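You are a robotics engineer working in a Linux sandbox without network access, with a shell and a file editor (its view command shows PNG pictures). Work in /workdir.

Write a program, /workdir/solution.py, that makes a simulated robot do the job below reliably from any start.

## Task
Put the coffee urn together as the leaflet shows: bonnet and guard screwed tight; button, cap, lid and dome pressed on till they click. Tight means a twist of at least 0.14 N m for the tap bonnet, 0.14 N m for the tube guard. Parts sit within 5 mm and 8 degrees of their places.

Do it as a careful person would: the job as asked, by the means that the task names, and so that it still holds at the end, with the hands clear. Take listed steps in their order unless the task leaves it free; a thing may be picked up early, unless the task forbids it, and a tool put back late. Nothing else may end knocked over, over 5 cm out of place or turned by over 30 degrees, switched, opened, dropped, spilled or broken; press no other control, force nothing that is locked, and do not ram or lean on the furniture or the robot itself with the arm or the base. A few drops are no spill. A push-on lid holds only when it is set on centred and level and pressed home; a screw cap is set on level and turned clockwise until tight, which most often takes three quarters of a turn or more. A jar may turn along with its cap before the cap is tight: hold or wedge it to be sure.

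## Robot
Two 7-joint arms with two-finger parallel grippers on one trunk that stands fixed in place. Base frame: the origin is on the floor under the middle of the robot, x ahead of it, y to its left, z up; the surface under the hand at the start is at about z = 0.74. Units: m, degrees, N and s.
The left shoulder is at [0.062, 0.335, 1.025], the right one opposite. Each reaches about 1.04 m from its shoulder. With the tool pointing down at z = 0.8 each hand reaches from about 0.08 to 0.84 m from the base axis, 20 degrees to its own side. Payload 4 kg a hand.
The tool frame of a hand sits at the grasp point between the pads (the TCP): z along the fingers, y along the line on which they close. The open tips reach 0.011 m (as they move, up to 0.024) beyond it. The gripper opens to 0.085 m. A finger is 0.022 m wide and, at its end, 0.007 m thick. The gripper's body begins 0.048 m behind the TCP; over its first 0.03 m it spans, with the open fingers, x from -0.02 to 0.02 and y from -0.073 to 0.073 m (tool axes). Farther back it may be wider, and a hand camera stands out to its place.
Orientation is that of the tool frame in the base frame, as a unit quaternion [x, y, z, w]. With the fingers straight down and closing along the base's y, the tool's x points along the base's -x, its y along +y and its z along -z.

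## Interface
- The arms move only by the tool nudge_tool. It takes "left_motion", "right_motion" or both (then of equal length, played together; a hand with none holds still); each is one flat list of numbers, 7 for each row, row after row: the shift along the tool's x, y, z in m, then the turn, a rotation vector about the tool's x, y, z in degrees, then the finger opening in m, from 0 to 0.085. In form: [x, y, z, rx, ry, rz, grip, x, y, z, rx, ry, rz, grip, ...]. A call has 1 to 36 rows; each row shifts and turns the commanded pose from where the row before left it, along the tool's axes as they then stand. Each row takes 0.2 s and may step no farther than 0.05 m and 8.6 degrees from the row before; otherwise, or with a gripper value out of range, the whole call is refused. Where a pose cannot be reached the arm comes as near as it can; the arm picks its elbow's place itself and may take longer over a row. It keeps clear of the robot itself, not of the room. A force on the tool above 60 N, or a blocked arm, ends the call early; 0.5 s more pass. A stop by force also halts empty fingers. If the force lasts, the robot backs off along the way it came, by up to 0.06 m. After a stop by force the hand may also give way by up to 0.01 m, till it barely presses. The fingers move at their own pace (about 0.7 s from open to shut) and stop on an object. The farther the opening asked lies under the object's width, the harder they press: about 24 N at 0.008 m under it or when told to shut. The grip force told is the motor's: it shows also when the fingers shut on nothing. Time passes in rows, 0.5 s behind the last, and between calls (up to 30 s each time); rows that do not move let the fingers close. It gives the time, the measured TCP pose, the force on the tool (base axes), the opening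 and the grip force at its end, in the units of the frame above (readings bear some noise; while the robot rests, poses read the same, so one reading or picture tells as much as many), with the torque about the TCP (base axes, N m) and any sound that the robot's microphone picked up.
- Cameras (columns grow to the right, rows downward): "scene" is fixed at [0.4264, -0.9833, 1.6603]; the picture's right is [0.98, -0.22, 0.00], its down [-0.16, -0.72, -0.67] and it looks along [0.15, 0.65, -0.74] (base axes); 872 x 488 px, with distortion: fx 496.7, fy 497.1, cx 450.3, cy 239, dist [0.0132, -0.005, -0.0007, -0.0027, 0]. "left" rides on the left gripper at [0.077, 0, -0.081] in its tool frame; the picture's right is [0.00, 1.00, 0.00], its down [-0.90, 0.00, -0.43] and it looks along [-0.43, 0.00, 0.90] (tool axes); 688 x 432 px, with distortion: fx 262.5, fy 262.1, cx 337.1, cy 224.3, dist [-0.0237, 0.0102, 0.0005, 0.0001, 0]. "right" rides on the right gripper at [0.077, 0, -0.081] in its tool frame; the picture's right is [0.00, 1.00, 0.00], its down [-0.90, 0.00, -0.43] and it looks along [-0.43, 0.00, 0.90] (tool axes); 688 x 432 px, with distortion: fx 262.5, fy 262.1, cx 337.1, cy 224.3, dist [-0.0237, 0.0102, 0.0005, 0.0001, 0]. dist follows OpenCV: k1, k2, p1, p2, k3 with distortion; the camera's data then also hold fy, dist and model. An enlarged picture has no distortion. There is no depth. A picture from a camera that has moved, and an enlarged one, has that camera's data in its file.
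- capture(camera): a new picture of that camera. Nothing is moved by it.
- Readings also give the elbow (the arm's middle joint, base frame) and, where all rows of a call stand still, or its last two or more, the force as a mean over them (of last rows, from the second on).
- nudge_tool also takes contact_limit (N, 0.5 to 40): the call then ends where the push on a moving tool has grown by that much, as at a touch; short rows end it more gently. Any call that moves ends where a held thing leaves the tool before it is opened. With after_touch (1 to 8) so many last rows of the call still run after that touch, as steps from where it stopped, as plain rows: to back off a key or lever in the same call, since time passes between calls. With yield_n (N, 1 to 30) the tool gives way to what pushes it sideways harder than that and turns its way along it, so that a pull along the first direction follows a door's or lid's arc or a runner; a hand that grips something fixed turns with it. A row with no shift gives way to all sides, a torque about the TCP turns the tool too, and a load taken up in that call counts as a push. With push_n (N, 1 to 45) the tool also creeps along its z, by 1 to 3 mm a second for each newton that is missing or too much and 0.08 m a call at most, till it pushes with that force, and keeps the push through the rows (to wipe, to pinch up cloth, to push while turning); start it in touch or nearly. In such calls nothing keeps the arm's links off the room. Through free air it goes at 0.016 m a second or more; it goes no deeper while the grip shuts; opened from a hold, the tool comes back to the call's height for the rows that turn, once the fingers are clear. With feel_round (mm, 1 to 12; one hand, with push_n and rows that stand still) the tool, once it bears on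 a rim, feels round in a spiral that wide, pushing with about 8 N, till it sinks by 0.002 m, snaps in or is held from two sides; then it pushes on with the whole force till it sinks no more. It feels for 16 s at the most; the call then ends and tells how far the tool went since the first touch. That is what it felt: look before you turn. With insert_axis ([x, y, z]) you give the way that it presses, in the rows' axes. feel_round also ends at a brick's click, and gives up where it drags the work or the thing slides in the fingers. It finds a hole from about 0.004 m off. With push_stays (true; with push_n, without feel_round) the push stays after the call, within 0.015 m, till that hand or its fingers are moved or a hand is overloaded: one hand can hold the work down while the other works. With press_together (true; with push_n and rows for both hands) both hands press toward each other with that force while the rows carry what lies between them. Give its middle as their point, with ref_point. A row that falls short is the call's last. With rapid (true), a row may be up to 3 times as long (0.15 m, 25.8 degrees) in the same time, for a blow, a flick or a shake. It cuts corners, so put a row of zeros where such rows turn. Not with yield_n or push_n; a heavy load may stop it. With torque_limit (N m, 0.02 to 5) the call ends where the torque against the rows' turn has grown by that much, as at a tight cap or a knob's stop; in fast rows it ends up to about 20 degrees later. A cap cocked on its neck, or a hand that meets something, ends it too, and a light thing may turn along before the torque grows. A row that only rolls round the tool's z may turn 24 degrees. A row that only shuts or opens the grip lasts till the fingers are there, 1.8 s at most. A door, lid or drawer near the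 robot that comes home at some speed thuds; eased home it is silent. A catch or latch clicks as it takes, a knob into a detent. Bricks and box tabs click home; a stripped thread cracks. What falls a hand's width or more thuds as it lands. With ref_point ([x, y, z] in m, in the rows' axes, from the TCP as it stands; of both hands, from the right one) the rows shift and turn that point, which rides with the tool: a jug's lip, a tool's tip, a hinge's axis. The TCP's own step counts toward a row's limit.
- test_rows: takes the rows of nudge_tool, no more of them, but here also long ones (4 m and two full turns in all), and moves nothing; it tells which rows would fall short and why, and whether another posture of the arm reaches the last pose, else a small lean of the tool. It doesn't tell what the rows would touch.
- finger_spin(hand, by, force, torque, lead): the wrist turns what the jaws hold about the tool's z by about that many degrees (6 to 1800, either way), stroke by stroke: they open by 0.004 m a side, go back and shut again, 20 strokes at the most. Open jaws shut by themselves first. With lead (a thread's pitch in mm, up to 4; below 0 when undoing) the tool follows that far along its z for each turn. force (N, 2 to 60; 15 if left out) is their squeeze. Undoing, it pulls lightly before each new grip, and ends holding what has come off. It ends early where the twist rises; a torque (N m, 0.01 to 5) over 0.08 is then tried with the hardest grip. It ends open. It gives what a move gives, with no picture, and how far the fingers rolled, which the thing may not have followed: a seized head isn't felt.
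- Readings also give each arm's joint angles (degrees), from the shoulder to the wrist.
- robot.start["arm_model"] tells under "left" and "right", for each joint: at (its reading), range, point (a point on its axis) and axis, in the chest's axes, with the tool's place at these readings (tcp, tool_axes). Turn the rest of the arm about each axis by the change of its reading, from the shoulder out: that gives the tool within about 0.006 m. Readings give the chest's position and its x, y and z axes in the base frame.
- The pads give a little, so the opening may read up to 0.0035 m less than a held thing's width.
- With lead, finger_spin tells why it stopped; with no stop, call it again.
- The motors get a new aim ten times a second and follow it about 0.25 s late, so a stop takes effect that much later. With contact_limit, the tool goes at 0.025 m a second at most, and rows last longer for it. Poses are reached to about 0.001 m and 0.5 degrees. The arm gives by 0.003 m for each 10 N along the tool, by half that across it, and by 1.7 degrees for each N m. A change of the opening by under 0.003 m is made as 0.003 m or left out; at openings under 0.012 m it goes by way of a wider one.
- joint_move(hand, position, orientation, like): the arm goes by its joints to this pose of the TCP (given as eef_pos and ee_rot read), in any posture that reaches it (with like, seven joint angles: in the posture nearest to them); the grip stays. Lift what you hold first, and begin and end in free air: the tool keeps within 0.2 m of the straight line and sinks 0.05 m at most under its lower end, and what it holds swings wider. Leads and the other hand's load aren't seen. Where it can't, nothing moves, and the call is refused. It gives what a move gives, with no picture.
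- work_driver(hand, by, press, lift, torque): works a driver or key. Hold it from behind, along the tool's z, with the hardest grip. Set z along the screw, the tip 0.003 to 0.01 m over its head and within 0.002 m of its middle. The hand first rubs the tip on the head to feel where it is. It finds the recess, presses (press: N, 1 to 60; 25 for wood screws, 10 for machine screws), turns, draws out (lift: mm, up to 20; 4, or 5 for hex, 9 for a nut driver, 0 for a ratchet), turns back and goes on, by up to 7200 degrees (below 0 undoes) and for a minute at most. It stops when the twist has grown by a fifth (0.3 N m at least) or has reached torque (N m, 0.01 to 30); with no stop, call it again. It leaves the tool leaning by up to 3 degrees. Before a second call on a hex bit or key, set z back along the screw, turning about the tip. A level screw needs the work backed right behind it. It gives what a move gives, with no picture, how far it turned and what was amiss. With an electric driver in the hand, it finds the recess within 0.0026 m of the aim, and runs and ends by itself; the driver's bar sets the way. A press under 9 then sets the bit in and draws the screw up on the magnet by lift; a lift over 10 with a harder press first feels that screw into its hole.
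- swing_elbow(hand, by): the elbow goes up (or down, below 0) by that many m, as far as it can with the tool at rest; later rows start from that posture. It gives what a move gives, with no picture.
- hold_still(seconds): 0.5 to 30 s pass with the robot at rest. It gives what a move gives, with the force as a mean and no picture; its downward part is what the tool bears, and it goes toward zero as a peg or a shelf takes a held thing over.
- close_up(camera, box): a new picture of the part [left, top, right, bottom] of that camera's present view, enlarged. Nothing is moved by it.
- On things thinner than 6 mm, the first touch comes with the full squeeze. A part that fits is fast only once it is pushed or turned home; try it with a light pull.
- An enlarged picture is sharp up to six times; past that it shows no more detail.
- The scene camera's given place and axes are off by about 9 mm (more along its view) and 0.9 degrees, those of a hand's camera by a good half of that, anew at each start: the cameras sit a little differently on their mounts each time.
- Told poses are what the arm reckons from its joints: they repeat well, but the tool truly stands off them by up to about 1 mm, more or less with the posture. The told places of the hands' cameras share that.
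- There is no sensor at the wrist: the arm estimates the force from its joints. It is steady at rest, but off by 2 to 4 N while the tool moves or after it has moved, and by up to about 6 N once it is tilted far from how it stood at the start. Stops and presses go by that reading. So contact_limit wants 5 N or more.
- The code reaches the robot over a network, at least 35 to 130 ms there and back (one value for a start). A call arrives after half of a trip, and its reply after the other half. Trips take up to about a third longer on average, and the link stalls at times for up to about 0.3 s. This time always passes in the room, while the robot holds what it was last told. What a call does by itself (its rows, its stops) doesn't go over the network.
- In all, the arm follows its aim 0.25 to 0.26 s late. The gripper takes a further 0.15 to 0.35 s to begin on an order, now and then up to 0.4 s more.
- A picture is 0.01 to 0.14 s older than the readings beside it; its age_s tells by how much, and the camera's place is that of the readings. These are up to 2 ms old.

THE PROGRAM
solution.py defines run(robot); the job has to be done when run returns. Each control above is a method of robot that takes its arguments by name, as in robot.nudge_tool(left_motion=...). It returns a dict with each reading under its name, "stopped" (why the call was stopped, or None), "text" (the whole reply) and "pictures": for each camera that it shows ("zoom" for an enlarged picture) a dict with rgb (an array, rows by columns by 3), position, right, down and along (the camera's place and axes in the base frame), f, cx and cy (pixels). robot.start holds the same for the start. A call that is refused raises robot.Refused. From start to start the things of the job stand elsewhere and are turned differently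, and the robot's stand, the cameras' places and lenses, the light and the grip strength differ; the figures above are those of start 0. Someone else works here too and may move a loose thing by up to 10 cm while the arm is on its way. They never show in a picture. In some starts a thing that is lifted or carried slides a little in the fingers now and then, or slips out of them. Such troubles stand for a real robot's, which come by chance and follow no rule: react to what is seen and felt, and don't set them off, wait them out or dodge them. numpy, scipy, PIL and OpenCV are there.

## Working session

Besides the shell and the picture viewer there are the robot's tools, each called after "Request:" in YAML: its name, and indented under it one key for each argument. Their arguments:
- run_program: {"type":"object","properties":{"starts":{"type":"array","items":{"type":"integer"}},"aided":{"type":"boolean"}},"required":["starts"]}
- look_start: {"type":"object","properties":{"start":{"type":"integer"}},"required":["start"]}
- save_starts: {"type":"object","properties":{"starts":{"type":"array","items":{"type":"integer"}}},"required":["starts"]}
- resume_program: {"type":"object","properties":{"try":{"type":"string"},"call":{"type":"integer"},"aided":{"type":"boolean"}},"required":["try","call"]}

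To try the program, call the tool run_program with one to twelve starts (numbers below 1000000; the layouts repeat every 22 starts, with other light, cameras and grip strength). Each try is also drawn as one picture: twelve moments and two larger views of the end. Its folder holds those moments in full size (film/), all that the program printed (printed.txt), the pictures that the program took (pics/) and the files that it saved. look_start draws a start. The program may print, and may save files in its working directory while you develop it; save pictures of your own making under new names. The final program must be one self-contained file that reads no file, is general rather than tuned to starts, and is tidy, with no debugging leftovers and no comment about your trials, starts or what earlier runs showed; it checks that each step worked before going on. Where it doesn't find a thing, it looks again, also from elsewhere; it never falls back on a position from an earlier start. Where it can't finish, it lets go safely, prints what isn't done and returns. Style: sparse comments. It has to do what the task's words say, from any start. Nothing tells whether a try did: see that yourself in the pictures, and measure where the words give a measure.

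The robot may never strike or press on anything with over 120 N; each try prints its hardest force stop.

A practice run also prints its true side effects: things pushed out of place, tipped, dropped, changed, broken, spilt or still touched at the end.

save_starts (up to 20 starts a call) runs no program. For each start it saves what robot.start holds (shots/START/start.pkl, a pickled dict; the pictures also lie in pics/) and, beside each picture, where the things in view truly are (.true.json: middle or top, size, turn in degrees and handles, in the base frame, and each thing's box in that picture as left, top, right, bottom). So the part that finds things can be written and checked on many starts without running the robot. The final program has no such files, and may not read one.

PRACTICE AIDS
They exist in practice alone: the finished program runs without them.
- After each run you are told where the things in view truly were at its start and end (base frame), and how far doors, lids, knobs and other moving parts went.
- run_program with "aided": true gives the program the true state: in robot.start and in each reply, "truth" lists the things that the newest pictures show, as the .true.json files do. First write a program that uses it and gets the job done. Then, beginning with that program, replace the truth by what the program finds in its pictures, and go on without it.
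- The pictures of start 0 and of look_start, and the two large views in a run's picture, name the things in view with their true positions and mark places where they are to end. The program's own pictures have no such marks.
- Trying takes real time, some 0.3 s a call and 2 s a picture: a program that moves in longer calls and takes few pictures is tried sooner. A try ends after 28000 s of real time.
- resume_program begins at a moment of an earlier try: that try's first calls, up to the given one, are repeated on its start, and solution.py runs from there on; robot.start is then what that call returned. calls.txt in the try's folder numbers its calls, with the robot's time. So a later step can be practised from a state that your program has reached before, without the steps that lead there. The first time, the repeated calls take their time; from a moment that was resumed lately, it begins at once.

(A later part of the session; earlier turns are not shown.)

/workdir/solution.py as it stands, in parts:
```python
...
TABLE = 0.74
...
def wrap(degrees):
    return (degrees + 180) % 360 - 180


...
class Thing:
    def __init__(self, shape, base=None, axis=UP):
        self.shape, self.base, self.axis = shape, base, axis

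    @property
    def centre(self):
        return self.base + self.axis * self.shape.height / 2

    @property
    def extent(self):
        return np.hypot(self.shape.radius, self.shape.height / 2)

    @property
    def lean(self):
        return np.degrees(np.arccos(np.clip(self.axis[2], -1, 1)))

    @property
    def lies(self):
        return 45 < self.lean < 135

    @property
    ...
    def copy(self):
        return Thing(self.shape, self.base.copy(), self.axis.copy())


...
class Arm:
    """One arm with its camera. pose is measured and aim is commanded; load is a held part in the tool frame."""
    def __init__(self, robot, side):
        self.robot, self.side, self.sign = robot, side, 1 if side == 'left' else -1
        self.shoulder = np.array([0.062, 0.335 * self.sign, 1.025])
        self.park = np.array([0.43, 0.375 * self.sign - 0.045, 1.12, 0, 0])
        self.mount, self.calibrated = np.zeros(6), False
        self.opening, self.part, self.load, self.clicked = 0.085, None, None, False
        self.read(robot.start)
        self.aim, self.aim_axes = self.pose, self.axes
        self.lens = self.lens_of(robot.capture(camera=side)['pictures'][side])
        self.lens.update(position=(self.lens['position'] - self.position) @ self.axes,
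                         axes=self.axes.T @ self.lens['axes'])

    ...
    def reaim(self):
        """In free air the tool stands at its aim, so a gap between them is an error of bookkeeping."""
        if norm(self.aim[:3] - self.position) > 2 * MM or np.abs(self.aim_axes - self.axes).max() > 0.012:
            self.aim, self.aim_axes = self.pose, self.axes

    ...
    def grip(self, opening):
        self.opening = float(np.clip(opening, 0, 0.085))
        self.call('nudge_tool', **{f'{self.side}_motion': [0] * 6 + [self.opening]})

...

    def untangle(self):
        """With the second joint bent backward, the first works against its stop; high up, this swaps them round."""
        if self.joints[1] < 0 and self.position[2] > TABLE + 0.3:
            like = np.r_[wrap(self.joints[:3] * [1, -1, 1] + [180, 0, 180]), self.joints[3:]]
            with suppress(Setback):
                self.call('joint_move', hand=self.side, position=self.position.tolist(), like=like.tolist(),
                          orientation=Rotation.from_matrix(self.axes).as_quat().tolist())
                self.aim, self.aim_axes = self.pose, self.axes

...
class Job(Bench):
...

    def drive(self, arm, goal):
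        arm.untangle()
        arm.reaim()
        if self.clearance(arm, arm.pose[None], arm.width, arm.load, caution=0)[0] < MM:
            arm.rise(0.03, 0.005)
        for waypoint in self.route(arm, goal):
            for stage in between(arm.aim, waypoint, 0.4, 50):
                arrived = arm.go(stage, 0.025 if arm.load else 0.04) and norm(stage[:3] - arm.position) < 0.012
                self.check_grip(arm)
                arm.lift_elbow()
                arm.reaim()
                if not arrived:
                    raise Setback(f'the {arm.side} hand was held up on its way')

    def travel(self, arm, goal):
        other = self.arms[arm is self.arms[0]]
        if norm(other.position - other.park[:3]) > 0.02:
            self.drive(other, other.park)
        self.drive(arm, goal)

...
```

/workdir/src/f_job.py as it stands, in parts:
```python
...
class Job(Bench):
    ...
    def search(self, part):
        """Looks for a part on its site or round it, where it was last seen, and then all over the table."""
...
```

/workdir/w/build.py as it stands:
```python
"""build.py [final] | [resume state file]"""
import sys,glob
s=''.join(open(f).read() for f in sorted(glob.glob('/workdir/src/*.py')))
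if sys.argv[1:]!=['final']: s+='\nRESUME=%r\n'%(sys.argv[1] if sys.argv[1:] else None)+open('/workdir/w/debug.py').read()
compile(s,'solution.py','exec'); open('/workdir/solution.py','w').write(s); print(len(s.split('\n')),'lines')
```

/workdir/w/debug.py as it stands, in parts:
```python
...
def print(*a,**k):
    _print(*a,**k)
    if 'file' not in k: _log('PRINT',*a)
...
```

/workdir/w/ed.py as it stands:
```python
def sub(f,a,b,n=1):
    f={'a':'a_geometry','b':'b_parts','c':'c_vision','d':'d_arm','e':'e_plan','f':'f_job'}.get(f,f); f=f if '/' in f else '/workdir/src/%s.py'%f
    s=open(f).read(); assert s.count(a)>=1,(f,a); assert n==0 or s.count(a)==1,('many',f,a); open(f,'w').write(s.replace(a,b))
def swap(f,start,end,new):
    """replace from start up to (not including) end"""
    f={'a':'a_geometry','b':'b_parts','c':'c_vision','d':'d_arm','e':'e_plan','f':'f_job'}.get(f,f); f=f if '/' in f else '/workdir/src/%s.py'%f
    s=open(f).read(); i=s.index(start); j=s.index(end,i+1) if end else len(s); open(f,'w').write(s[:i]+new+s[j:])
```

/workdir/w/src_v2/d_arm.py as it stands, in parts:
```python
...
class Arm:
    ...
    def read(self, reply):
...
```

```bash
cd /workdir; cat w/debug.py | head -80; grep -h " q " runs/046_start*/log.txt | head -5; ls runs | tail -30
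```

```text
# ================================================================ practice hooks
import pickle as _pk, time as _time, os as _os, traceback as _tb, resource as _res, json as _json
np.set_printoptions(precision=1, suppress=True, linewidth=200)
_NAMES={'plunger':'tap plunger','bonnet':'tap bonnet','button':'tap button','sight tube':'sight tube','guard':'tube guard','cap':'guard cap','stem':'pump stem','sleeve':'spacer sleeve','basket':'coffee basket','spreader':'spreader plate','lid':'urn lid','dome':'lid dome'}
_S=dict(n=0,truth={},job=None,clock=0,pic=0,part=None,ctx='')
_logf=open('log.txt','w',buffering=1)
def _log(*a): print('%d t%.0f'%(_S['n'],_S['clock']),*a,file=_logf)
_print=print
def print(*a,**k):
    _print(*a,**k)
    if 'file' not in k: _log('PRINT',*a)
def _mm(v): return (np.array(v)-[0,0,TABLE])*1000
_call=Arm.call
class _Robot:
    def __init__(s,robot): s.robot,s.start,s.Refused=robot,robot.start,robot.Refused
    def __getattr__(s,name):
        def f(**kw):
            _S['n']+=1
            try: r=getattr(s.robot,name)(**kw)
            except s.Refused as e: _log('REFUSED',name,str(e)[:200]); raise
            _S['clock']=r.get('clock',_S['clock'])
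            for t in r.get('truth') or []:
                o=_S['truth'].get(t['name']); _S['truth'][t['name']]=t
                if o and (norm(np.array(o['centre'])-t['centre'])>0.004 or abs(o['tilt']-t['tilt'])>3) and not(_S['part'] and _NAMES[_S['part'].name]==t['name'] and _S['part'].base is None): _log('   TRUTH moved',t['name'],_mm(o['centre']),o['yaw'],o['tilt'],'->',_mm(t['centre']),t['yaw'],t['tilt'])
            return r
        return f
def _c(self,control,**kw):
    r=_call(self,control,**kw)
    notes=[l for l in r['text'].split('\n') if l.strip() and not l.startswith(('left_','right_','chest','clock')) and 'joints allow' not in l and control not in('capture','close_up') and 'truth' not in l[:8]]
    m=kw.get(self.side+'_motion'); o={k:v for k,v in kw.items() if not k.endswith('_motion') and k not in('box','camera','hand')}
    if control not in('capture','close_up'):
        _log('    .',self.side[0],control[:5].replace('nudge',''),len(m)//7 if m else '',''.join(k[0]+str(v) for k,v in o.items()),_mm(self.position),self.pose[3:],'F',self.force,'Tz%.2f'%self.torque[2],'T7%+.2f'%(-self.torque@self.axes[:,2]),'w%.1f'%(self.width*1000),('b%.1f'%((self.carried().base[2]-TABLE)*1000) if self.load else ''),('q%d,%d,%d'%tuple(self.joints[:3]) if (m and len(m)>28 and not o) or control!='nudge_tool' else ''),' | '.join(notes)[:260])
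    return r
Arm.call=_c
def _true(name):
    t=_S['truth'].get(_NAMES[name]); return t
def _err(thing,name):
    t=_true(name)
    return 'no truth' if not t else 'err %s tilt %.1f/%s'%((thing.centre-t['centre'])*1000,thing.lean,t['tilt'])
def _uerr(job):
    u=_S['truth'].get('urn body')
    if not u: return ''
    c=np.array(u['centre'])-0.053*heading(u['yaw']-90.); return 'urn err %s %.1f'%((job.foot-c)[:2]*1000,wrap(job.yaw-u['yaw']+90))
_fit=fit
_os.makedirs('fits',exist_ok=True)
def fit(view,things,freedom,others=(),reach=0.0,pivot=None,*a,**k):
    out=_fit(view,things,freedom,others,reach,pivot,*a,**k)
    return out if _S.get('quiet') else _rec(view,things,freedom,others,reach,pivot,out)
_fr=best_fit
def best_fit(view,guesses,freedom,others,reach,pivot=None):
    _S['quiet']=1; r=_fr(view,guesses,freedom,others,reach,pivot); _S['quiet']=0
    _rec(view,[min(guesses,key=lambda g:norm(g.base-r[0].base)+0.02*norm(g.axis-r[0].axis))],freedom,others,reach,pivot,([r[0]],r[1])); return r
def _rec(view,things,freedom,others,reach,pivot,out):
    _S['pic']+=1
    name='fits/%03d_%s_%s'%(_S['pic'],_S['part'].name.split()[-1] if _S['part'] else '',_S['ctx'])
    _log('  fit',name,'q%.2f'%out[1],'shift',(out[0][0].centre-things[0].centre)*1000,'turn %.1f'%np.degrees(np.arccos(np.clip(out[0][0].axis@things[0].axis,-1,1))))
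    im=cv2.cvtColor(view.rgb,4).copy()
    for q in view.project(view.outline(out[0],others,7)[0]): cv2.circle(im,tuple(np.int32(np.clip(q,-999,9999)*16)),16,(255,0,255),-1,16,4)
    cv2.putText(im,name[5:]+' %.2f'%out[1],(4,22),0,0.8,(0,255,255),2); cv2.imwrite(name+'.jpg',im)
    key=lambda t:(t.shape.profile,t.shape.colour,t.base,t.axis)
    _pk.dump(dict(png=cv2.imencode('.png',view.rgb)[1],told=view.told,f=view.f,middle=view.middle,mount=view.arm.mount,p=view.arm.position,R=view.arm.axes,w=view.arm.width,things=[key(t) for t in things],others=[key(t) for t in others],freedom=freedom,reach=reach,pivot=pivot,out=[key(t) for t in out[0]],q=out[1],truth=dict(_S['truth'])),open(name+'.pkl','wb'))
    return out
def _wrap(name,after=None):
    f=getattr(Job,name)
    def g(self,*a,**k):
        _S['job']=self; old=_S['ctx']; _S['ctx']=name
        if name=='install': _S['part']=a[0]
        _log('>',name,*[getattr(x,'name',getattr(x,'side',x if isinstance(x,str) else '')) for x in a]); t0=_time.process_time()
        try:
            r=f(self,*a,**k)
            if after: _log('<',name,after(self,r,*a),'cpu%.1f'%(_time.process_time()-t0))
            return r
        finally: _S['ctx']=old
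    setattr(Job,name,g)
def _state(j):
    d=dict(area=j.area,foot=j.foot,yaw=j.yaw,leaflet=(j.leaflet.foot,bearing(j.leaflet.axes[:,0])),holder=j.holder and j.holder.base,mounts=[a.mount for a in j.arms],parts=[(p.base,p.axis,p.fitted,p.fallen,p.missed_at) for p in j.parts])
    _pk.dump(d,open('state_%d.pkl'%_S['n'],'wb')); return 'STATE %d'%_S['n']
def _sv(j,r): return _state(j)+' '+_uerr(j)+' area %s '%(j.area*1000)+' '.join('%s:%s'%(p.name[:4],'-' if p.base is None or not _true(p.name) else '%.0f'%(1000*norm(p.centre-_true(p.name)['centre']))) for p in j.parts)+' mounts %s'%[np.r_[a.mount[:3]*1000,np.degrees(a.mount[3:])] for a in j.arms]
039_start101
039_start102
039_start108
039_start96
039_start97
039_start98
039_start99
040_start102
041_start102
042_start96
043_start96
044_start96
045_start96
046_start103
046_start104
046_start105
046_start106
046_start107
046_start109
046_start110
046_start87
047_start111
047_start112
047_start113
047_start114
047_start115
047_start116
047_start117
047_start118
048_start117
```

```bash
cd /workdir; python3 - <<'E'
import re,glob
for f in sorted(glob.glob('runs/0[34]*/log.txt')):
    L=open(f).read().split('\n'); out=[]; n=0
    for l in L:
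        m=re.search(r' q(-?\d+),(-?\d+),(-?\d+)',l)
        if m:
            n+=1
            q=list(map(int,m.groups()))
            if q[1]<0 or abs(q[0])>100 or 'joint' in l[:40]: out.append(l[:110]+' q%s'%q)
    if out:
        print(f,n,len(out))
        for o in out[:6]: print('   ',re.sub(r' F \[.*\] Tz.*w',' w',o)[:150])
E
```

```text
runs/032_start61/log.txt 319 1
    803 t1236     . l  5  [378.3 258.1 311.6] [31.3 12.4] w33.9  q18,-2,-3  q[18, -2, -3]
runs/032_start62/log.txt 453 1
    5 t9     . r joint  p[0.431, -0.3314, 1.0984]l[-60.39999999999998, 33.30000000000001, -97.80000000000001, 89.8 q[-54, 33, -93]
runs/032_start63/log.txt 51 1
    5 t9     . r joint  p[0.4214, -0.3444, 1.0804]l[-62.80000000000001, 37.599999999999994, -102.80000000000001, 9 q[-57, 37, -98]
runs/033_start66/log.txt 357 1
    5 t9     . r joint  p[0.3851, -0.2516, 1.111]l[-54.0, 32.099999999999994, -106.5, 93.2, 30.8, 95.9, 128.2]o[0. q[-47, 32, -100]
runs/034_start75/log.txt 411 1
    5 t9     . r joint  p[0.3851, -0.2517, 1.1212]l[-54.69999999999999, 30.5, -106.10000000000002, 91.4, 29.4, 96. q[-48, 30, -100]
runs/034_start77/log.txt 231 1
    5 t9     . r joint  p[0.4146, -0.3515, 1.0974]l[-65.39999999999998, 36.099999999999994, -104.19999999999999, 9 q[-59, 36, -100]
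runs/035_start75/log.txt 299 1
    5 t9     . r joint  p[0.3851, -0.2517, 1.1212]l[-54.69999999999999, 30.5, -106.10000000000002, 91.4, 29.4, 96. q[-48, 30, -100]
runs/035_start77/log.txt 252 1
    5 t9     . r joint  p[0.4146, -0.3515, 1.0974]l[-65.39999999999998, 36.099999999999994, -104.19999999999999, 9 q[-59, 36, -100]
runs/038_start65/log.txt 131 1
    224 t377     . r  5  [ 437.5 -262.1  299.9] [-14.6  22.3] w34.5  q25,-1,5  q[25, -1, 5]
runs/039_start101/log.txt 569 14
    50 t90     . r  6  [ 382.  -329.4  248.5] [-27.8   5.7] w16.7  q101,-9,92  q[101, -9, 92]
    52 t93     . r swing  b0.04479528728174052 [ 394.2 -407.3  267. ] [-12.5  10.3] F [-0.7 -0.3  1. ] Tz-0.24 T7- q[73, -8, 80]
    54 t95     . r  6  [ 387.9 -463.6  255.2] [22.6 17.7] w16.7  q72,-31,79  q[72, -31, 79]
    55 t97     . r swing  b0.07835464889038544 [ 388.  -464.1  255.2] [22.5 17.6] F [-0.9 -0.7  0.7] Tz0.00 T7-0.0 q[66, -10, 95]
    56 t99     . r  6  [ 381.3 -520.5  243.5] [57.9 25.1] w16.7  q77,-37,101  q[77, -37, 101]
    57 t101     . r swing  b0.08469248231071312 [ 381.6 -520.3  243.2] [57.7 25. ] F [ 0.6 -1.7  0. ] Tz0.04 T7-0. q[108, -17, 156]
runs/039_start102/log.txt 262 1
    5 t9     . r joint  p[0.4241, -0.3412, 1.1353]l[-62.69999999999999, 31.30000000000001, -99.89999999999998, 84. q[-56, 31, -94]
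runs/039_start108/log.txt 232 1
    256 t444     . l  5  [350.6 -97.6 249.8] [ 4.8 51.1] w25.8 b237.1 q105,32,32 q[105, 32, 32]
runs/039_start98/log.txt 185 1
    659 t1055     . r  6  [ 373.5 -219.5  311. ] [-17.8  12.4] w40.0  q13,-2,-1 q[13, -2, -13]
runs/046_start106/log.txt 294 1
    5 t9     . r joint  p[0.4292, -0.3343, 1.0731]l[-59.69999999999999, 38.900000000000006, -101.80000000000001, 9 q[-54, 38, -97]
runs/046_start87/log.txt 232 1
    410 t702     . r  7  [408.9 -49.4 175.4] [-20.4  40.6] w8.1 b83.2 q101,35,52 q[101, 35, 52]
```

```bash
cd /workdir; grep -E " q-?[0-9]+,|joint" runs/039_start101/log.txt | head -50 | sed -E 's/ F \[[^]]*\] Tz[^w]*w/ w/' | cut -c1-200; grep -n joint runs/047_start117/calls.txt; cat runs/048_start117/printed.txt | cut -c1-600
```

```text
5 t3     . r  7  [ 480.4 -451.6  311.8] [-135.    -0.4] w85.1  q15,21,45 
6 t5     . r  7  [ 463.9 -441.1  334. ] [-89.9  -0.2] w85.1  q10,16,36 
7 t7     . r  7  [ 447.3 -430.3  356.4] [-44.8   0. ] w85.1  q7,12,28 
8 t9     . r  7  [ 430.3 -419.8  379. ] [ 0.1 -0.1] w85.1  q3,9,21 
9 t11     . l  7  [521.   61.5 342.4] [-135.   -0.] w85.1  q29,31,-1 
10 t13     . l  7  [500.1  80.  320.5] [-89.8   0.2] w85.1  q34,27,9 
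12 t15     . l  5  [560.5  50.1 330.3] [-59.8  13.8] w85.1  q32,28,13 
13 t16     . l  5  [620.   20.  340.3] [-29.7  27.8] w85.1  q41,26,21 
15 t18     . l  6  [660.1 250.9 340.6] [-10.1  27.9] w85.1  q24,22,27 
17 t20     . l  5  [606.5 250.5 334.5] [23.4 18.6] w85.1  q40,25,41 
18 t22     . l  5  [553.6 250.2 327. ] [56.8  9.3] w85.1  q42,27,47 
19 t23     . l swing  b0.036163745966661706 [553.3 250.3 327.2] [56.7  9.3] w85.1  q33,25,30 left hand out of reach, approached as far as the arm can: row 1
20 t25     . l  5  [500.5 250.1 320.4] [90.3 -0. ] w85.1  q34,20,36 
22 t27     . l  7  [464.8 290.6 350.1] [45.  0.] w85.1  q27,13,28 
23 t29     . l  7  [430.3 330.4 380.8] [-0.2  0.1] w85.1  q20,7,23 
24 t31     . r  7  [ 465.3 -484.6  348.8] [-45.   0.] w85.1  q1,17,32 
25 t33     . r  7  [ 500.5 -549.4  318.9] [-90.3  -0.1] w85.1  q-2,28,41 
27 t36     . r  7  [ 580.7 -523.5  328.4] [-45.   13.8] w85.1  q2,26,31 
28 t38     . r  7  [ 659.7 -501.3  340.9] [ 0.3 28.4] w85.1  q-12,24,13 
30 t41     . r  8  [ 658.9 -202.   340.8] [15.2 28.4] w85.1  q18,21,11 
32 t43     . r  6  [ 579.6 -241.9  331. ] [52.4 14.3] w85.1  q3,22,0 
33 t45     . r  6  [ 499.8 -279.1  320.1] [89.8  0.3] w85.1  q2,18,-5 
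35 t66     . r  6  [ 466.6 -373.1  246.8] [48.7 -0.1] w19.1  q-2,17,4 
36 t68     . r  6  [ 434.2 -466.7  172.7] [ 7.7 -0.2] w19.1  q-7,21,17 
37 t70     . r  6  [ 401.6 -560.5   99. ] [-33.7  -0.2] w19.1  q-16,31,25 
44 t82     . r  7  [ 447.3 -419.2  144.6] [-26.2  -0.5] w6.8 b91.1 q5,24,25 
48 t88     . r  7  [ 391.2 -312.8  242.9] [-62.2  25.2] w16.7  q86,9,69 
50 t90     . r  6  [ 382.  -329.4  248.5] [-27.8   5.7] w16.7  q101,-9,92 
52 t93     . r swing  b0.04479528728174052 [ 394.2 -407.3  267. ] [-12.5  10.3] w16.7  q73,-8,80 right hand out of reach, approached as far as the arm can: row 1
54 t95     . r  6  [ 387.9 -463.6  255.2] [22.6 17.7] w16.7  q72,-31,79 
55 t97     . r swing  b0.07835464889038544 [ 388.  -464.1  255.2] [22.5 17.6] w16.7  q66,-10,95 right hand out of reach, approached as far as the arm can: row 1
56 t99     . r  6  [ 381.3 -520.5  243.5] [57.9 25.1] w16.7  q77,-37,101 
57 t101     . r swing  b0.08469248231071312 [ 381.6 -520.3  243.2] [57.7 25. ] w16.7  q108,-17,156 right hand out of reach, approached as far as the arm can: row 1
68 t121     . r  6  [ 455.8 -305.3  141.7] [ 71.3 -12.5] w6.8 b124.8 q156,-36,130 
69 t122     . r swing  b0.0499717204062191 [ 455.1 -305.5  141. ] [ 71.1 -12.2] w6.8 b124.2 q172,-28,157 right hand out of reach, approached as far as the arm can: row 1
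70 t125     . r  9  [ 479.6 -119.    58.5] [ 23.3 -19.1] w6.8 b37.8 q175,-66,117 
71 t126     . r swing  b0.1145801627947116 [ 479.5 -119.2   58.5] [ 23.4 -19. ] w6.8 b37.9 q175,-66,117 right hand out of reach, approached as far as the arm can: row 1
77 t137     . r  6  [ 455.2 -268.8  223.8] [11.8 -9.6] w16.7  q143,-45,101 
78 t140     . r swing  b0.106075060223612 [ 455.4 -268.8  224.1] [11.8 -9.5] w16.7  q167,-25,153 right hand out of reach, approached as far as the arm can: row 1
79 t142     . r  6  [ 429.5 -419.8  379.7] [-0.2  0.3] w16.7  q134,-9,145 
80 t144     . l  7  [443.5 177.7 276.3] [-42.9 -10.3] w18.7  q30,22,10 
81 t147     . l  7  [456.   26.9 172.6] [-84.9 -19.9] w18.7  q45,43,1 
82 t149     . l  7  [ 469.7 -124.2   68. ] [-127.5  -30.3] w18.7  q60,63,-1 
84 t153     . l  6  [460.8 -73.2 137.1] [-94.5 -10.8] w18.7  q47,49,-4 
85 t155     . l  6  [453.2 -19.7 206. ] [-61.7   8.7] w18.7  q37,28,-3 
86 t157     . l  7  [458.8 -72.8 136.4] [-18.7  29.5] w18.7  q73,34,28 
87 t160     . l  7  [ 464.8 -125.4   66.8] [24.5 50.1] w18.7  q95,69,49 
88 t163     . l swing  b0.07830088168617454 [ 465.  -124.9   67. ] [24.5 50. ] w18.7  q80,61,18 left hand out of reach, approached as far as the arm can: row 1
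95 t174     . l  6  [537.1 -33.2 143.5] [32.8 14.6] w6.8 b96.8 q43,44,-2 
105 t188     . l  6  [473.8 168.7 237.3] [ 19.1 -20. ] w16.7  q0,36,-25 
clock: 387.7
right_eef_pos: [0.498, -0.0633, 0.9113]
right_ee_rot: [0.967, -0.052, 0.251, 0.011]
right_wrist_force: [0.7, -1.0, 1.4]
right_torque: [0.08, 0.21, 0.15]
right_gripper_width: 0.0211
right_finger_force: 22.9
right_joint angles: [175.2, -56.5, 95.4, 111.2, 87.6, 83.8, -112.1]
right_elbow: [0.4069, -0.347, 1.2628]
right hand out of reach, approached as far as the arm can: row 6 (row 6: joint 1 at its end (1 is at the shoulder); short by 0.009 m and 2.0 degrees)
right joints allow a turn about the tool's z of: [60.0, -280.0]
[]
```

```bash
cd /workdir; cat > w/e_tangle.py <<'E'
exec(open('/workdir/w/ed.py').read())
sub('d','''        self.mount, self.calibrated =''','''        self.aloft = np.array([0.56, 0.335 * self.sign - 0.1, 1.15, 0, 10])
        self.mount, self.calibrated =''')
sub('d','''    def untangle(self):
        """With the second joint bent backward, the first works against its stop; high up, this swaps them round."""
        if self.joints[1] < 0 and self.position[2] > TABLE + 0.3:
''','''    @property
    def tangled(self):
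        """With the second joint bent backward, the first works against its stop."""
        return self.joints[1] < 0 and abs(self.joints[0]) > 90

    def untangle(self):
        """Swaps the shoulder's joints round; the hand swings wide meanwhile."""
        if self.tangled:
''')
sub('f','''    def drive(self, arm, goal):
        arm.untangle()
        arm.reaim()
''','''    def steer(self, arm, goal):
        arm.reaim()
''')
sub('f','''    def travel(self, arm, goal):
''','''    def drive(self, arm, goal):
        if arm.tangled:
            self.steer(arm, arm.aloft)
            arm.untangle()
        self.steer(arm, goal)

    def travel(self, arm, goal):
''')
E
python3 w/e_tangle.py; python3 w/build.py final; cat >> solution.py <<'E'

def run(robot):
    job = Job(robot)
    arm = job.arms[1]
    arm.opening = 0.012
    f = Arm.call
    def call(self, control, **kw):
        r = f(self, control, **kw)
        print(control, np.round(self.pose, 3), self.joints, self.width, r['stopped'], [l[:150] for l in r['text'].split('\n') if 'reach' in l or 'heard' in l])
        return r
    Arm.call = call
    print(arm.tangled, arm.pose)
    job.drive(arm, np.array([0.5, -0.15, 1.0, 0, -10]))
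    print(arm.tangled, arm.pose)
E
sed -n 80,140p w/debug.py | cut -c1-260
```

```text
1779 lines
def _sv(j,r): return _state(j)+' '+_uerr(j)+' area %s '%(j.area*1000)+' '.join('%s:%s'%(p.name[:4],'-' if p.base is None or not _true(p.name) else '%.0f'%(1000*norm(p.centre-_true(p.name)['centre']))) for p in j.parts)+' mounts %s'%[np.r_[a.mount[:3]*1000,np.d
_G={}; _scan=scan
def scan(*a,**k):
    g=_scan(*a,**k); _G[a[1].name]=g; return g
def _margins(j):
    s=''
    for p in j.parts:
        t=_true(p.name)
        if not t or p.name not in _G: continue
        tc=np.array(t['centre']); g=_G[p.name]
        good=max([x[0] for x in g if norm(x[1].centre-tc)<0.03]+[0]); bad,b=max([(x[0],x[1].centre) for x in g if norm(x[1].centre-tc)>=0.03]+[(0,tc)],key=lambda x:x[0]); e=999 if p.base is None else norm(p.centre-tc)*1000
        n=min(_S['truth'].values(),key=lambda t:norm((np.array(t['centre'])-b)[:2]))
        if good<0.1 or good<2*bad or e>6: s+=' %s %.0f/%.0f(%s %.0f) e%.0f|'%(p.name[:5],100*good,100*bad,n['name'].split()[-1],1000*norm((np.array(n['centre'])-b)[:2]),e)
    l=_S['truth'].get('leaflet')
    if l: s+=' leaf %s'%np.round((j.leaflet.centre-l['centre'])[:2]*1000)
    return s
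def _sv2(j,r): _log('MARGIN',_uerr(j),_margins(j)); return _sv(j,r)
_wrap('survey',_sv2); _wrap('install',lambda j,r,p:_state(j))
_wrap('locate',lambda j,r,arm,p:_err(p,p.name)); _wrap('sight',lambda j,r,*a:_uerr(j)); _wrap('measure_load',lambda j,r,arm,*a:_err(arm.carried(),arm.part.name))
_wrap('plan',lambda j,r,p:'%s %s %s %s'%(r[0].side,r[1][3:],r[2] and _mm(r[2].base),r[3][3:]))
_wrap('search',lambda j,r,p:_err(p,p.name)); _wrap('inspect',lambda j,r,arm,p,*h:r and _err(r,p.name))
_ph=Arm.photograph
def _photo(self,things=(),*a):
    v=_ph(self,things,*a)
    if not len(things): _S.setdefault('wide',[]).append(dict(side=self.side,png=cv2.imencode('.png',v.rgb)[1],told=v.told,f=v.f,middle=v.middle,p=self.position,R=self.axes,w=self.width,mount=self.mount,n=_S['n'],ctx=_S['ctx'])); _pk.dump((_S['wide'],_S['truth'
    if _S['ctx']=='survey': _S['truth0']=dict(_S['truth'])
    return v
Arm.photograph=_photo
for _n in('make_room','rake','haul_urn','insert','tighten','set_down','let_go','pick'): _wrap(_n)
_run=run
def run(robot):
    if RESUME:
        def survey(j):
            d=_pk.load(open(RESUME,'rb')); j.area=d['area']; j.leaflet=Leaflet(*d['leaflet']); j.holder=None if d['holder'] is None else Thing(HOLDER,d['holder'])
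            for a,m in zip(j.arms,d['mounts']): a.mount,a.calibrated,a.opening=m,True,min(0.085,float(a.width))
            for p,s in zip(j.parts,d['parts']): p.base,p.axis,p.fitted,p.fallen,p.missed_at=s
            j.set_urn(d['foot'],d['yaw']); j.untangled=1; done=[p for p in j.parts if p.fitted]; inst=j.install
            j.install=lambda p: setattr(p,'done',True) if any(p is q for q in done) else inst(p)
        Job.survey=survey
    try: _run(_Robot(robot))
    except BaseException: _log(_tb.format_exc()); raise
    finally: _print('calls %d, robot time %.0f, cpu %.0f, mem %.0f MB'%(_S['n'],_S['clock'],_time.process_time(),_res.getrusage(0).ru_maxrss/1024))
```

Request:
resume_program:
  try: "047_start117"
  call: 229

```text
start 117: the program ran to its end; ended at 399 s after 8 calls; force stops 0; side effects: urn guard is still touched; picture: runs/049_start117/film.png
truly, at the start (base frame, m): urn body middle [0.691, -0.149, 0.842], turned -93.0 degrees; tap plunger middle [0.578, -0.415, 0.765], turned 136.0 degrees; sight tube middle [0.605, -0.497, 0.787], turned -55.0 degrees; pump stem middle [0.504, -0.196, 0.804], turned -146.0 degrees; spacer sleeve middle [0.687, -0.341, 0.75], turned 5.0 degrees; coffee basket middle [0.748, 0.088, 0.76], turned -114.0 degrees; spreader plate middle [0.742, 0.275, 0.749], turned 47.0 degrees; tap bonnet middle [0.493, -0.377, 0.747], turned -151.0 degrees; tap button middle [0.444, -0.216, 0.749], turned 87.0 degrees; tube guard middle [0.451, -0.503, 0.752], turned 20.0 degrees; guard cap middle [0.696, -0.437, 0.747], turned -154.0 degrees; urn lid middle [0.495, 0.234, 0.76], turned -85.0 degrees; lid dome middle [0.623, 0.013, 0.754], turned 101.0 degrees; tube holder middle [0.605, -0.497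, 0.751], turned -55.0 degrees
truly, at the end (base frame, m): urn body middle [0.69, -0.149, 0.842], turned -93.0 degrees; sight tube middle [0.632, -0.146, 0.878], turned -35.0 degrees; pump stem middle [0.504, -0.196, 0.804], turned -146.0 degrees; spacer sleeve middle [0.687, -0.341, 0.75], turned 5.0 degrees; coffee basket middle [0.748, 0.088, 0.76], turned -114.0 degrees; spreader plate middle [0.742, 0.275, 0.749], turned 47.0 degrees; tap bonnet middle [0.572, -0.142, 0.843], turned -110.0 degrees; tap button middle [0.571, -0.142, 0.867], turned 122.0 degrees; tube guard middle [0.461, -0.151, 0.969], turned -72.0 degrees; guard cap middle [0.696, -0.437, 0.747], turned -154.0 degrees; urn lid middle [0.495, 0.234, 0.76], turned -85.0 degrees; lid dome middle [0.623, 0.013, 0.754], turned 101.0 degrees; tube holder middle [0.605, -0.497, 0.751], turned -55.0 degrees
True [ 0.498      -0.0633      0.9113     -6.0844526  29.08711363]
nudge_tool [ 0.529 -0.25   1.031 -2.602 19.816] [140.1 -53.8  72.  101.8  69.6  91.3 -71.5] 0.0211 None []
swing_elbow [ 0.529 -0.249  1.031 -2.508 19.931] [153.4 -14.1 134.2 101.5  21.7  51.4 -30.2] 0.0211 None ['right hand out of reach, approached as far as the arm can: row 1']
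nudge_tool [ 0.56  -0.434  1.152  0.114 10.212] [138.1 -23.8 135.6  64.4  16.1  87.6   2.4] 0.0211 None []
nudge_tool [ 0.5   -0.15   1.001  0.267 -9.643] [171.4 -38.7 129.5  74.3  23.4  87.8 -39.4] 0.0211 None []
swing_elbow [ 0.5   -0.15   1.001  0.267 -9.643] [172.8 -37.7 132.8  74.1  21.5  87.3 -37.7] 0.0211 None ['right hand out of reach, approached as far as the arm can: row 1']
True [ 0.5        -0.1502      1.0007      0.26702035 -9.64255205]
```

```bash
cd /workdir; tail -9 runs/049_start117/calls.txt; python3 w/build.py final; cat >> solution.py <<'E'

def run(robot):
    job = Job(robot)
    arm = job.arms[1]
    arm.opening = 0.012
    f = Arm.call
    def call(self, control, **kw):
        try:
            r = f(self, control, **kw)
        except Setback as e:
            print('REFUSED', control, e); raise
        print(control, np.round(self.pose, 3), self.joints, self.width, r['stopped'], [l[:250] for l in r['text'].split('\n') if 'reach' in l or 'heard' in l or 'way' in l])
        return r
    Arm.call = call
    print(robot.start['arm_model']['right'] if 'arm_model' in robot.start else '')
    job.steer(arm, arm.aloft)
    arm.untangle()
    for pose in ([0.56,-0.435,1.1,0,10],[0.5,-0.435,1.1,0,0],arm.park,[0.43,-0.335,1.08,0,0],[0.43,-0.335,1.08,-90,0]):
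        if not arm.tangled: break
        job.steer(arm, np.array(pose,float))
        arm.untangle()
    print(arm.tangled, arm.pose)
E
```

```text
228 385.0 s swing_elbow
229 387.7 s nudge_tool
230 387.8 s capture
231 387.9 s capture
232 389.7 s nudge_tool
233 392.8 s swing_elbow
234 394.6 s nudge_tool
235 397.8 s nudge_tool
236 398.8 s swing_elbow
1779 lines
```

Request:
resume_program:
  try: "047_start117"
  call: 229

```text
start 117: the program ran to its end; ended at 403 s after 17 calls; force stops 0; side effects: urn guard is still touched; picture: runs/050_start117/film.png
truly, at the start (base frame, m): urn body middle [0.691, -0.149, 0.842], turned -93.0 degrees; tap plunger middle [0.578, -0.415, 0.765], turned 136.0 degrees; sight tube middle [0.605, -0.497, 0.787], turned -55.0 degrees; pump stem middle [0.504, -0.196, 0.804], turned -146.0 degrees; spacer sleeve middle [0.687, -0.341, 0.75], turned 5.0 degrees; coffee basket middle [0.748, 0.088, 0.76], turned -114.0 degrees; spreader plate middle [0.742, 0.275, 0.749], turned 47.0 degrees; tap bonnet middle [0.493, -0.377, 0.747], turned -151.0 degrees; tap button middle [0.444, -0.216, 0.749], turned 87.0 degrees; tube guard middle [0.451, -0.503, 0.752], turned 20.0 degrees; guard cap middle [0.696, -0.437, 0.747], turned -154.0 degrees; urn lid middle [0.495, 0.234, 0.76], turned -85.0 degrees; lid dome middle [0.623, 0.013, 0.754], turned 101.0 degrees; tube holder middle [0.605, -0.497, 0.751], turned -55.0 degrees
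truly, at the end (base frame, m): urn body middle [0.69, -0.149, 0.842], turned -93.0 degrees; sight tube middle [0.632, -0.146, 0.878], turned -35.0 degrees; pump stem middle [0.504, -0.196, 0.804], turned -146.0 degrees; spacer sleeve middle [0.687, -0.341, 0.75], turned 5.0 degrees; coffee basket middle [0.748, 0.088, 0.76], turned -114.0 degrees; spreader plate middle [0.742, 0.275, 0.749], turned 47.0 degrees; tap bonnet middle [0.572, -0.142, 0.843], turned -110.0 degrees; tap button middle [0.571, -0.142, 0.867], turned 122.0 degrees; tube guard middle [0.43, -0.303, 1.042], turned -154.0 degrees; guard cap middle [0.696, -0.437, 0.747], turned -154.0 degrees; urn lid middle [0.495, 0.234, 0.76], turned -85.0 degrees; lid dome middle [0.623, 0.013, 0.754], turned 101.0 degrees; tube holder middle [0.605, -0.497, 0.751], turned -55.0 degrees
{'at': [-39.5, 34.9, -84.17, 82.13, 34.75, 93.04, 138.89], 'range': [[-175.0, 175.0], [-126.0, 126.0], [-175.0, 175.0], [2.0, 145.0], [-175.0, 175.0], [-117.0, 117.0], [-175.0, 175.0]], 'point': [[0.06, -0.33, -0.1284], [0.0566, -0.3341, 0.0], [0.1454, -0.4156, 0.1725], [0.2347, -0.4884, 0.3487], [0.3876, -0.3475, 0.3637], [0.4671, -0.2776, 0.3695], [0.4671, -0.2773, 0.2021]], 'axis': [[0.0, 0.0, 1.0], [0.6361, 0.7716, 0.0], [-0.4415, 0.364, -0.8201], [-0.5648, 0.5974, 0.5692], [-0.751, -0.658, -0.0547], [-0.659, 0.7522, 0.0001], [-0.0011, -0.0012, 1.0]], 'slides': [False, False, False, False, False, False, False], 'tcp': [0.4673, -0.2771, 0.06], 'tool_axes': [[-1.0, -0.002, -0.0011], [-0.002, 1.0, 0.0012], [0.0011, 0.0012, -1.0]]}
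nudge_tool [ 0.529 -0.25   1.031 -2.602 19.816] [140.1 -53.8  72.  101.8  69.6  91.3 -71.5] 0.0211 None []
swing_elbow [ 0.529 -0.249  1.031 -2.508 19.931] [153.4 -14.1 134.2 101.5  21.7  51.4 -30.2] 0.0211 None ['right hand out of reach, approached as far as the arm can: row 1']
nudge_tool [ 0.56  -0.434  1.152  0.114 10.212] [138.1 -23.8 135.6  64.4  16.1  87.6   2.4] 0.0211 None []
REFUSED joint_move the right arm refuses a move (it found no way there; nothing moved)
nudge_tool [ 0.561 -0.434  1.102  0.104 10.327] [135.8 -24.1 134.4  73.9  16.9  78.5   1. ] 0.0211 None []
REFUSED joint_move the right arm refuses a move (it found no way there; nothing moved)
nudge_tool [ 0.499 -0.436  1.1    0.115 -0.229] [136.1 -22.8 136.7  74.2  15.4  89.    2.7] 0.0211 None []
REFUSED joint_move the right arm refuses a move (it found no way there; nothing moved)
nudge_tool [ 0.43  -0.42   1.12   0.229 -0.229] [125.4 -11.4 132.7  84.    8.4  88.4   7.8] 0.0211 None []
REFUSED joint_move the right arm refuses a move (it found no way there; nothing moved)
nudge_tool [ 0.43  -0.335  1.08   0.229 -0.229] [134.4 -10.6 129.8  92.5   8.3  80.9  -5.3] 0.0211 None []
REFUSED joint_move the right arm refuses a move (it found no way there; nothing moved)
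nudge_tool [ 4.3000e-01 -3.3600e-01  1.0800e+00 -4.4922e+01 -1.8000e-02] [141.2  -9.5 138.9  92.3   6.5  80.7 -47.9] 0.0211 None []
nudge_tool [  0.429  -0.335   1.08  -90.      0.162] [144.7  -8.9 143.3  92.4   5.5  80.5 -91.9] 0.0211 None []
REFUSED joint_move the right arm refuses a move (it found no way there; nothing moved)
True [  0.4294     -0.3353      1.0799    -90.          0.1620813]
```

```bash
cd /workdir; tail -12 runs/050_start117/calls.txt; python3 w/build.py final; cat >> solution.py <<'E'

def run(robot):
    job = Job(robot)
    arm = job.arms[1]
    arm.opening = 0.012
    f = Arm.call
    def call(self, control, **kw):
        try:
            r = f(self, control, **kw)
        except Setback as e:
            print('REFUSED', control, np.round(kw.get('like', [])), kw.get('position'), e); return
        print(control, np.round(self.pose, 3), self.joints, self.width, r['stopped'], [l[:250] for l in r['text'].split('\n') if 'reach' in l or 'heard' in l or 'way' in l])
        return r
    Arm.call = call
    job.steer(arm, np.array([0.45,-0.335,1.1,0,0]))
    q = lambda: Rotation.from_matrix(arm.axes).as_quat().tolist()
    J = arm.joints.copy()
    like = np.r_[wrap(J[:3] * [1, -1, 1] + [180, 0, 180]), J[3:]]
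    for kw in (dict(position=arm.position.tolist(), like=like.tolist()),
               dict(position=(arm.position+[0.03,0,0]).tolist(), like=like.tolist()),
               dict(position=(arm.position+[0.05,0,-0.05]).tolist(), like=like.tolist()),
               dict(position=arm.position.tolist(), like=[0,10,0,90,0,80,0]),
               dict(position=arm.position.tolist(), like=[60,10,60,90,0,80,0]),
               dict(position=arm.position.tolist(), like=[-60,30,-90,90,30,90,0]),
               dict(position=(arm.position+[0.05,0,0]).tolist()),
               ):
        arm.call('joint_move', hand='right', orientation=q(), **kw)
        if arm.joints[1] > 0: break
    print(arm.tangled, arm.pose)
E
```

```text
229 387.7 s nudge_tool
230 387.8 s capture
231 387.9 s capture
232 389.7 s nudge_tool
233 392.8 s swing_elbow
234 394.6 s nudge_tool
235 395.6 s nudge_tool
236 396.7 s nudge_tool
237 397.9 s nudge_tool
238 399.2 s nudge_tool
239 401.4 s nudge_tool
240 403.4 s nudge_tool
1779 lines
```

Request:
resume_program:
  try: "047_start117"
  call: 229

```text
start 117: the program ran to its end; ended at 395 s after 11 calls; force stops 0; side effects: urn guard is still touched; picture: runs/051_start117/film.png
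truly, at the start (base frame, m): urn body middle [0.691, -0.149, 0.842], turned -93.0 degrees; tap plunger middle [0.578, -0.415, 0.765], turned 136.0 degrees; sight tube middle [0.605, -0.497, 0.787], turned -55.0 degrees; pump stem middle [0.504, -0.196, 0.804], turned -146.0 degrees; spacer sleeve middle [0.687, -0.341, 0.75], turned 5.0 degrees; coffee basket middle [0.748, 0.088, 0.76], turned -114.0 degrees; spreader plate middle [0.742, 0.275, 0.749], turned 47.0 degrees; tap bonnet middle [0.493, -0.377, 0.747], turned -151.0 degrees; tap button middle [0.444, -0.216, 0.749], turned 87.0 degrees; tube guard middle [0.451, -0.503, 0.752], turned 20.0 degrees; guard cap middle [0.696, -0.437, 0.747], turned -154.0 degrees; urn lid middle [0.495, 0.234, 0.76], turned -85.0 degrees; lid dome middle [0.623, 0.013, 0.754], turned 101.0 degrees; tube holder middle [0.605, -0.497, 0.751], turned -55.0 degrees
truly, at the end (base frame, m): urn body middle [0.69, -0.149, 0.842], turned -93.0 degrees; sight tube middle [0.632, -0.146, 0.878], turned -35.0 degrees; pump stem middle [0.504, -0.196, 0.804], turned -146.0 degrees; spacer sleeve middle [0.687, -0.341, 0.75], turned 5.0 degrees; coffee basket middle [0.748, 0.088, 0.76], turned -114.0 degrees; spreader plate middle [0.742, 0.275, 0.749], turned 47.0 degrees; tap bonnet middle [0.572, -0.142, 0.843], turned -110.0 degrees; tap button middle [0.571, -0.142, 0.867], turned 122.0 degrees; tube guard middle [0.467, -0.335, 1.062], turned -64.0 degrees; guard cap middle [0.696, -0.437, 0.747], turned -154.0 degrees; urn lid middle [0.495, 0.234, 0.76], turned -85.0 degrees; lid dome middle [0.623, 0.013, 0.754], turned 101.0 degrees; tube holder middle [0.605, -0.497, 0.751], turned -55.0 degrees
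nudge_tool [ 0.45  -0.335  1.101  0.342  0.342] [127.  -44.7  73.1  86.5  44.5 104.4 -46.2] 0.0211 None []
swing_elbow [ 0.45  -0.335  1.1    0.342  0.342] [136.  -13.8 127.6  86.3  11.4  85.   -8.2] 0.0211 None ['right hand out of reach, approached as far as the arm can: row 1']
REFUSED joint_move [-44.  14. -52.  86.  11.  85.  -8.] [0.4499, -0.3346, 1.1004] the right arm refuses a move (it found no way there; nothing moved)
REFUSED joint_move [-44.  14. -52.  86.  11.  85.  -8.] [0.4799, -0.3346, 1.1004] the right arm refuses a move (it found no way there; nothing moved)
REFUSED joint_move [-44.  14. -52.  86.  11.  85.  -8.] [0.4999, -0.3346, 1.0504] the right arm refuses a move (it found no way there; nothing moved)
REFUSED joint_move [ 0 10  0 90  0 80  0] [0.4499, -0.3346, 1.1004] the right arm refuses a move (it found no way there; nothing moved)
REFUSED joint_move [60 10 60 90  0 80  0] [0.4499, -0.3346, 1.1004] the right arm refuses a move (it found no way there; nothing moved)
REFUSED joint_move [-60  30 -90  90  30  90   0] [0.4499, -0.3346, 1.1004] the right arm refuses a move (it found no way there; nothing moved)
joint_move [ 0.5   -0.334  1.1    0.457  0.342] [140.6 -23.8 122.8  77.5  20.4  88.9 -15.4] 0.0211 None []
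True [ 0.4997     -0.3339      1.0998      0.45699196  0.34194023]
```

```bash
cd /workdir; python3 - <<'E'
s=open('solution.py').read()
s=s.replace("    q = lambda: Rotation","    arm.grip(0.085)\n    q = lambda: Rotation")
open('solution.py','w').write(s)
E
grep -h "joint  p" runs/0*/log.txt | cut -c1-420 | head -12; grep -c joint_move runs/0{37,47}*/calls.txt | grep -v ":0"
```

```text
5 t9     . r joint  p[0.4209, -0.3442, 1.0727]l[-62.89999999999998, 38.0, -102.5, 95.5, 37.1, 93.2, 139.6]o[0.0009999990000015002, 0.9999990000015, 0.0, 0.0009999990000015002] [ 421.  -343.8  332.6] [179.8  -0.2] F [-0.5  0.5 -1.4] Tz0.05 T7+0.05 w85.3  q-57,37,-98 
5 t9     . r joint  p[0.4152, -0.3509, 1.0931]l[-65.19999999999999, 36.30000000000001, -103.89999999999998, 93.0, 35.3, 95.7, 142.0]o[0.0009999990000015002, 0.9999990000015, 0.0, 0.0009999990000015002] [ 414.8 -350.9  352.7] [179.7  -0.3] F [ 0.5  0.  -1.4] Tz0.00 T7+0.00 w85.1  q-60,36,-100 
5 t9     . r joint  p[0.4322, -0.3303, 1.1249]l[-59.30000000000001, 33.0, -99.10000000000002, 85.0, 32.8, 98.9, 144.1]o[0.00199999100006075, 0.9999955000303749, 0.00199999100006075, 0.000999995500030375] [ 431.9 -330.2  384.5] [179.7  -0.3] F [-0.8  0.8 -1.4] Tz-0.10 T7-0.10 w85.3  q-53,33,-94 
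510 t889     . r joint  p[0.43, -0.4194, 1.1206]l[-57.89999999999998, 12.199999999999989, -52.39999999999998, 84.0, 9.9, 88.7, 5.7]o[0.9999915001083735, -0.0019999830002167466, -0.0019999830002167466, 0.00299997450032512] [ 430.1 -418.9  380.8] [-0.1 -0.2] F [ 1.  -1.7  0.2] Tz0.27 T7+0.27 w39.1  q-50,14,-48 
5 t9     . r joint  p[0.4152, -0.3509, 1.0931]l[-65.19999999999999, 36.30000000000001, -103.89999999999998, 93.0, 35.3, 95.7, 142.0]o[0.0009999990000015002, 0.9999990000015, 0.0, 0.0009999990000015002] [ 414.8 -350.7  353.2] [180.1  -0.2] F [ 1.6 -1.  -0.1] Tz0.10 T7+0.10 w85.1  q-59,36,-100 
5 t9     . r joint  p[0.4322, -0.3303, 1.1249]l[-59.30000000000001, 33.0, -99.10000000000002, 85.0, 32.8, 98.9, 144.1]o[0.00199999100006075, 0.9999955000303749, 0.00199999100006075, 0.000999995500030375] [ 432.4 -330.3  384.8] [179.8   0.1] F [ 0.1  0.6 -0.7] Tz-0.08 T7-0.08 w85.3  q-53,33,-94 
5 t9     . r joint  p[0.4198, -0.3453, 1.0854]l[-63.30000000000001, 37.19999999999999, -103.10000000000002, 93.6, 36.3, 94.9, 140.6]o[0.0009999990000015002, 0.9999990000015, 0.0, 0.0009999990000015002] [ 419.8 -344.7  345.4] [180.    0.2] F [ 0.8 -1.1  0. ] Tz-0.17 T7-0.17 w85.1  q-57,37,-98 
5 t9     . r joint  p[0.4223, -0.3432, 1.1149]l[-63.60000000000002, 32.80000000000001, -100.69999999999999, 88.4, 32.5, 97.0, 145.2]o[0.00199999500001875, 0.9999975000093749, 0.0, 0.000999997500009375] [ 421.9 -342.9  374.7] [179.9  -0.2] F [1.1 0.9 1.6] Tz0.04 T7+0.04 w85.3  q-57,33,-96 
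5 t9     . r joint  p[0.4074, -0.3605, 1.1013]l[-68.5, 35.30000000000001, -105.39999999999998, 92.8, 34.2, 96.3, 144.1]o[0.000999997500009375, 0.9999975000093749, 0.0, 0.00199999500001875] [ 407.4 -360.8  360.8] [180.   -0.1] F [-0.3  0.1 -0.2] Tz0.01 T7+0.01 w85.3  q-62,35,-100 
5 t9     . r joint  p[0.4223, -0.3432, 1.1149]l[-63.60000000000002, 32.80000000000001, -100.69999999999999, 88.4, 32.5, 97.0, 145.2]o[0.00199999500001875, 0.9999975000093749, 0.0, 0.000999997500009375] [ 422.3 -342.8  375.4] [179.7   0.1] F [2.  0.9 1.2] Tz0.08 T7+0.08 w85.3  q-57,33,-95 
5 t9     . r joint  p[0.3722, -0.2693, 1.1324]l[-63.60000000000002, 26.5, -108.10000000000002, 91.7, 25.2, 96.3, 136.6]o[0.0, 0.999999500000375, 0.000999999500000375, 0.0] [ 372.5 -269.   392.2] [180.   -0.2] F [-0.1 -0.1 -0.8] Tz-0.08 T7-0.08 w85.2  q-56,26,-102 
5 t9     . r joint  p[0.4251, -0.3381, 1.0857]l[-62.39999999999998, 34.900000000000006, -99.80000000000001, 92.8, 34.2, 93.0, 142.5]o[0.0029999715004061195, 0.9999905001353728, 0.0029999715004061195, 0.000999990500135373] [ 424.6 -338.3  345.9] [179.8  -0.2] F [-0.1 -0.9  1.2] Tz-0.20 T7-0.20 w85.3  q-57,35,-95 
```

Request:
resume_program:
  try: "047_start117"
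  call: 229

```text
start 117: the program ran to its end; ended at 403 s after 6 calls; force stops 0; side effects: none; picture: runs/052_start117/film.png
truly, at the start (base frame, m): urn body middle [0.691, -0.149, 0.842], turned -93.0 degrees; tap plunger middle [0.578, -0.415, 0.765], turned 136.0 degrees; sight tube middle [0.605, -0.497, 0.787], turned -55.0 degrees; pump stem middle [0.504, -0.196, 0.804], turned -146.0 degrees; spacer sleeve middle [0.687, -0.341, 0.75], turned 5.0 degrees; coffee basket middle [0.748, 0.088, 0.76], turned -114.0 degrees; spreader plate middle [0.742, 0.275, 0.749], turned 47.0 degrees; tap bonnet middle [0.493, -0.377, 0.747], turned -151.0 degrees; tap button middle [0.444, -0.216, 0.749], turned 87.0 degrees; tube guard middle [0.451, -0.503, 0.752], turned 20.0 degrees; guard cap middle [0.696, -0.437, 0.747], turned -154.0 degrees; urn lid middle [0.495, 0.234, 0.76], turned -85.0 degrees; lid dome middle [0.623, 0.013, 0.754], turned 101.0 degrees; tube holder middle [0.605, -0.497, 0.751], turned -55.0 degrees
truly, at the end (base frame, m): urn body middle [0.69, -0.149, 0.842], turned -93.0 degrees; sight tube middle [0.632, -0.146, 0.878], turned -35.0 degrees; pump stem middle [0.504, -0.196, 0.804], turned -146.0 degrees; spacer sleeve middle [0.687, -0.341, 0.75], turned 5.0 degrees; coffee basket middle [0.748, 0.088, 0.76], turned -114.0 degrees; spreader plate middle [0.742, 0.275, 0.749], turned 47.0 degrees; tap bonnet middle [0.572, -0.142, 0.843], turned -110.0 degrees; tap button middle [0.571, -0.142, 0.867], turned 122.0 degrees; tube guard middle [0.464, -0.331, 0.752], turned -92.0 degrees; guard cap middle [0.696, -0.437, 0.747], turned -154.0 degrees; urn lid middle [0.495, 0.234, 0.76],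 turned -85.0 degrees; lid dome middle [0.623, 0.013, 0.754], turned 101.0 degrees; tube holder middle [0.605, -0.497, 0.751], turned -55.0 degrees
nudge_tool [ 0.45  -0.335  1.101  0.     0.   ] [127.2 -44.8  73.4  86.1  44.3 104.6 -46.3] 0.0211 None []
swing_elbow [ 0.45  -0.335  1.101  0.114  0.114] [135.4 -14.2 126.4  86.1  11.8  85.4  -8.9] 0.0211 None ['right hand out of reach, approached as far as the arm can: row 1']
nudge_tool [ 0.45  -0.335  1.101  0.114  0.114] [135.3 -14.3 126.4  86.1  11.8  85.4  -9. ] 0.0853 None ['heard: thud']
joint_move [ 0.45  -0.334  1.1    0.343  0.228] [-37.9  16.  -50.2  83.8  12.8  85.8 -11.9] 0.0853 None []
False [ 0.4495     -0.3345      1.1003      0.34286105  0.22780932]
```

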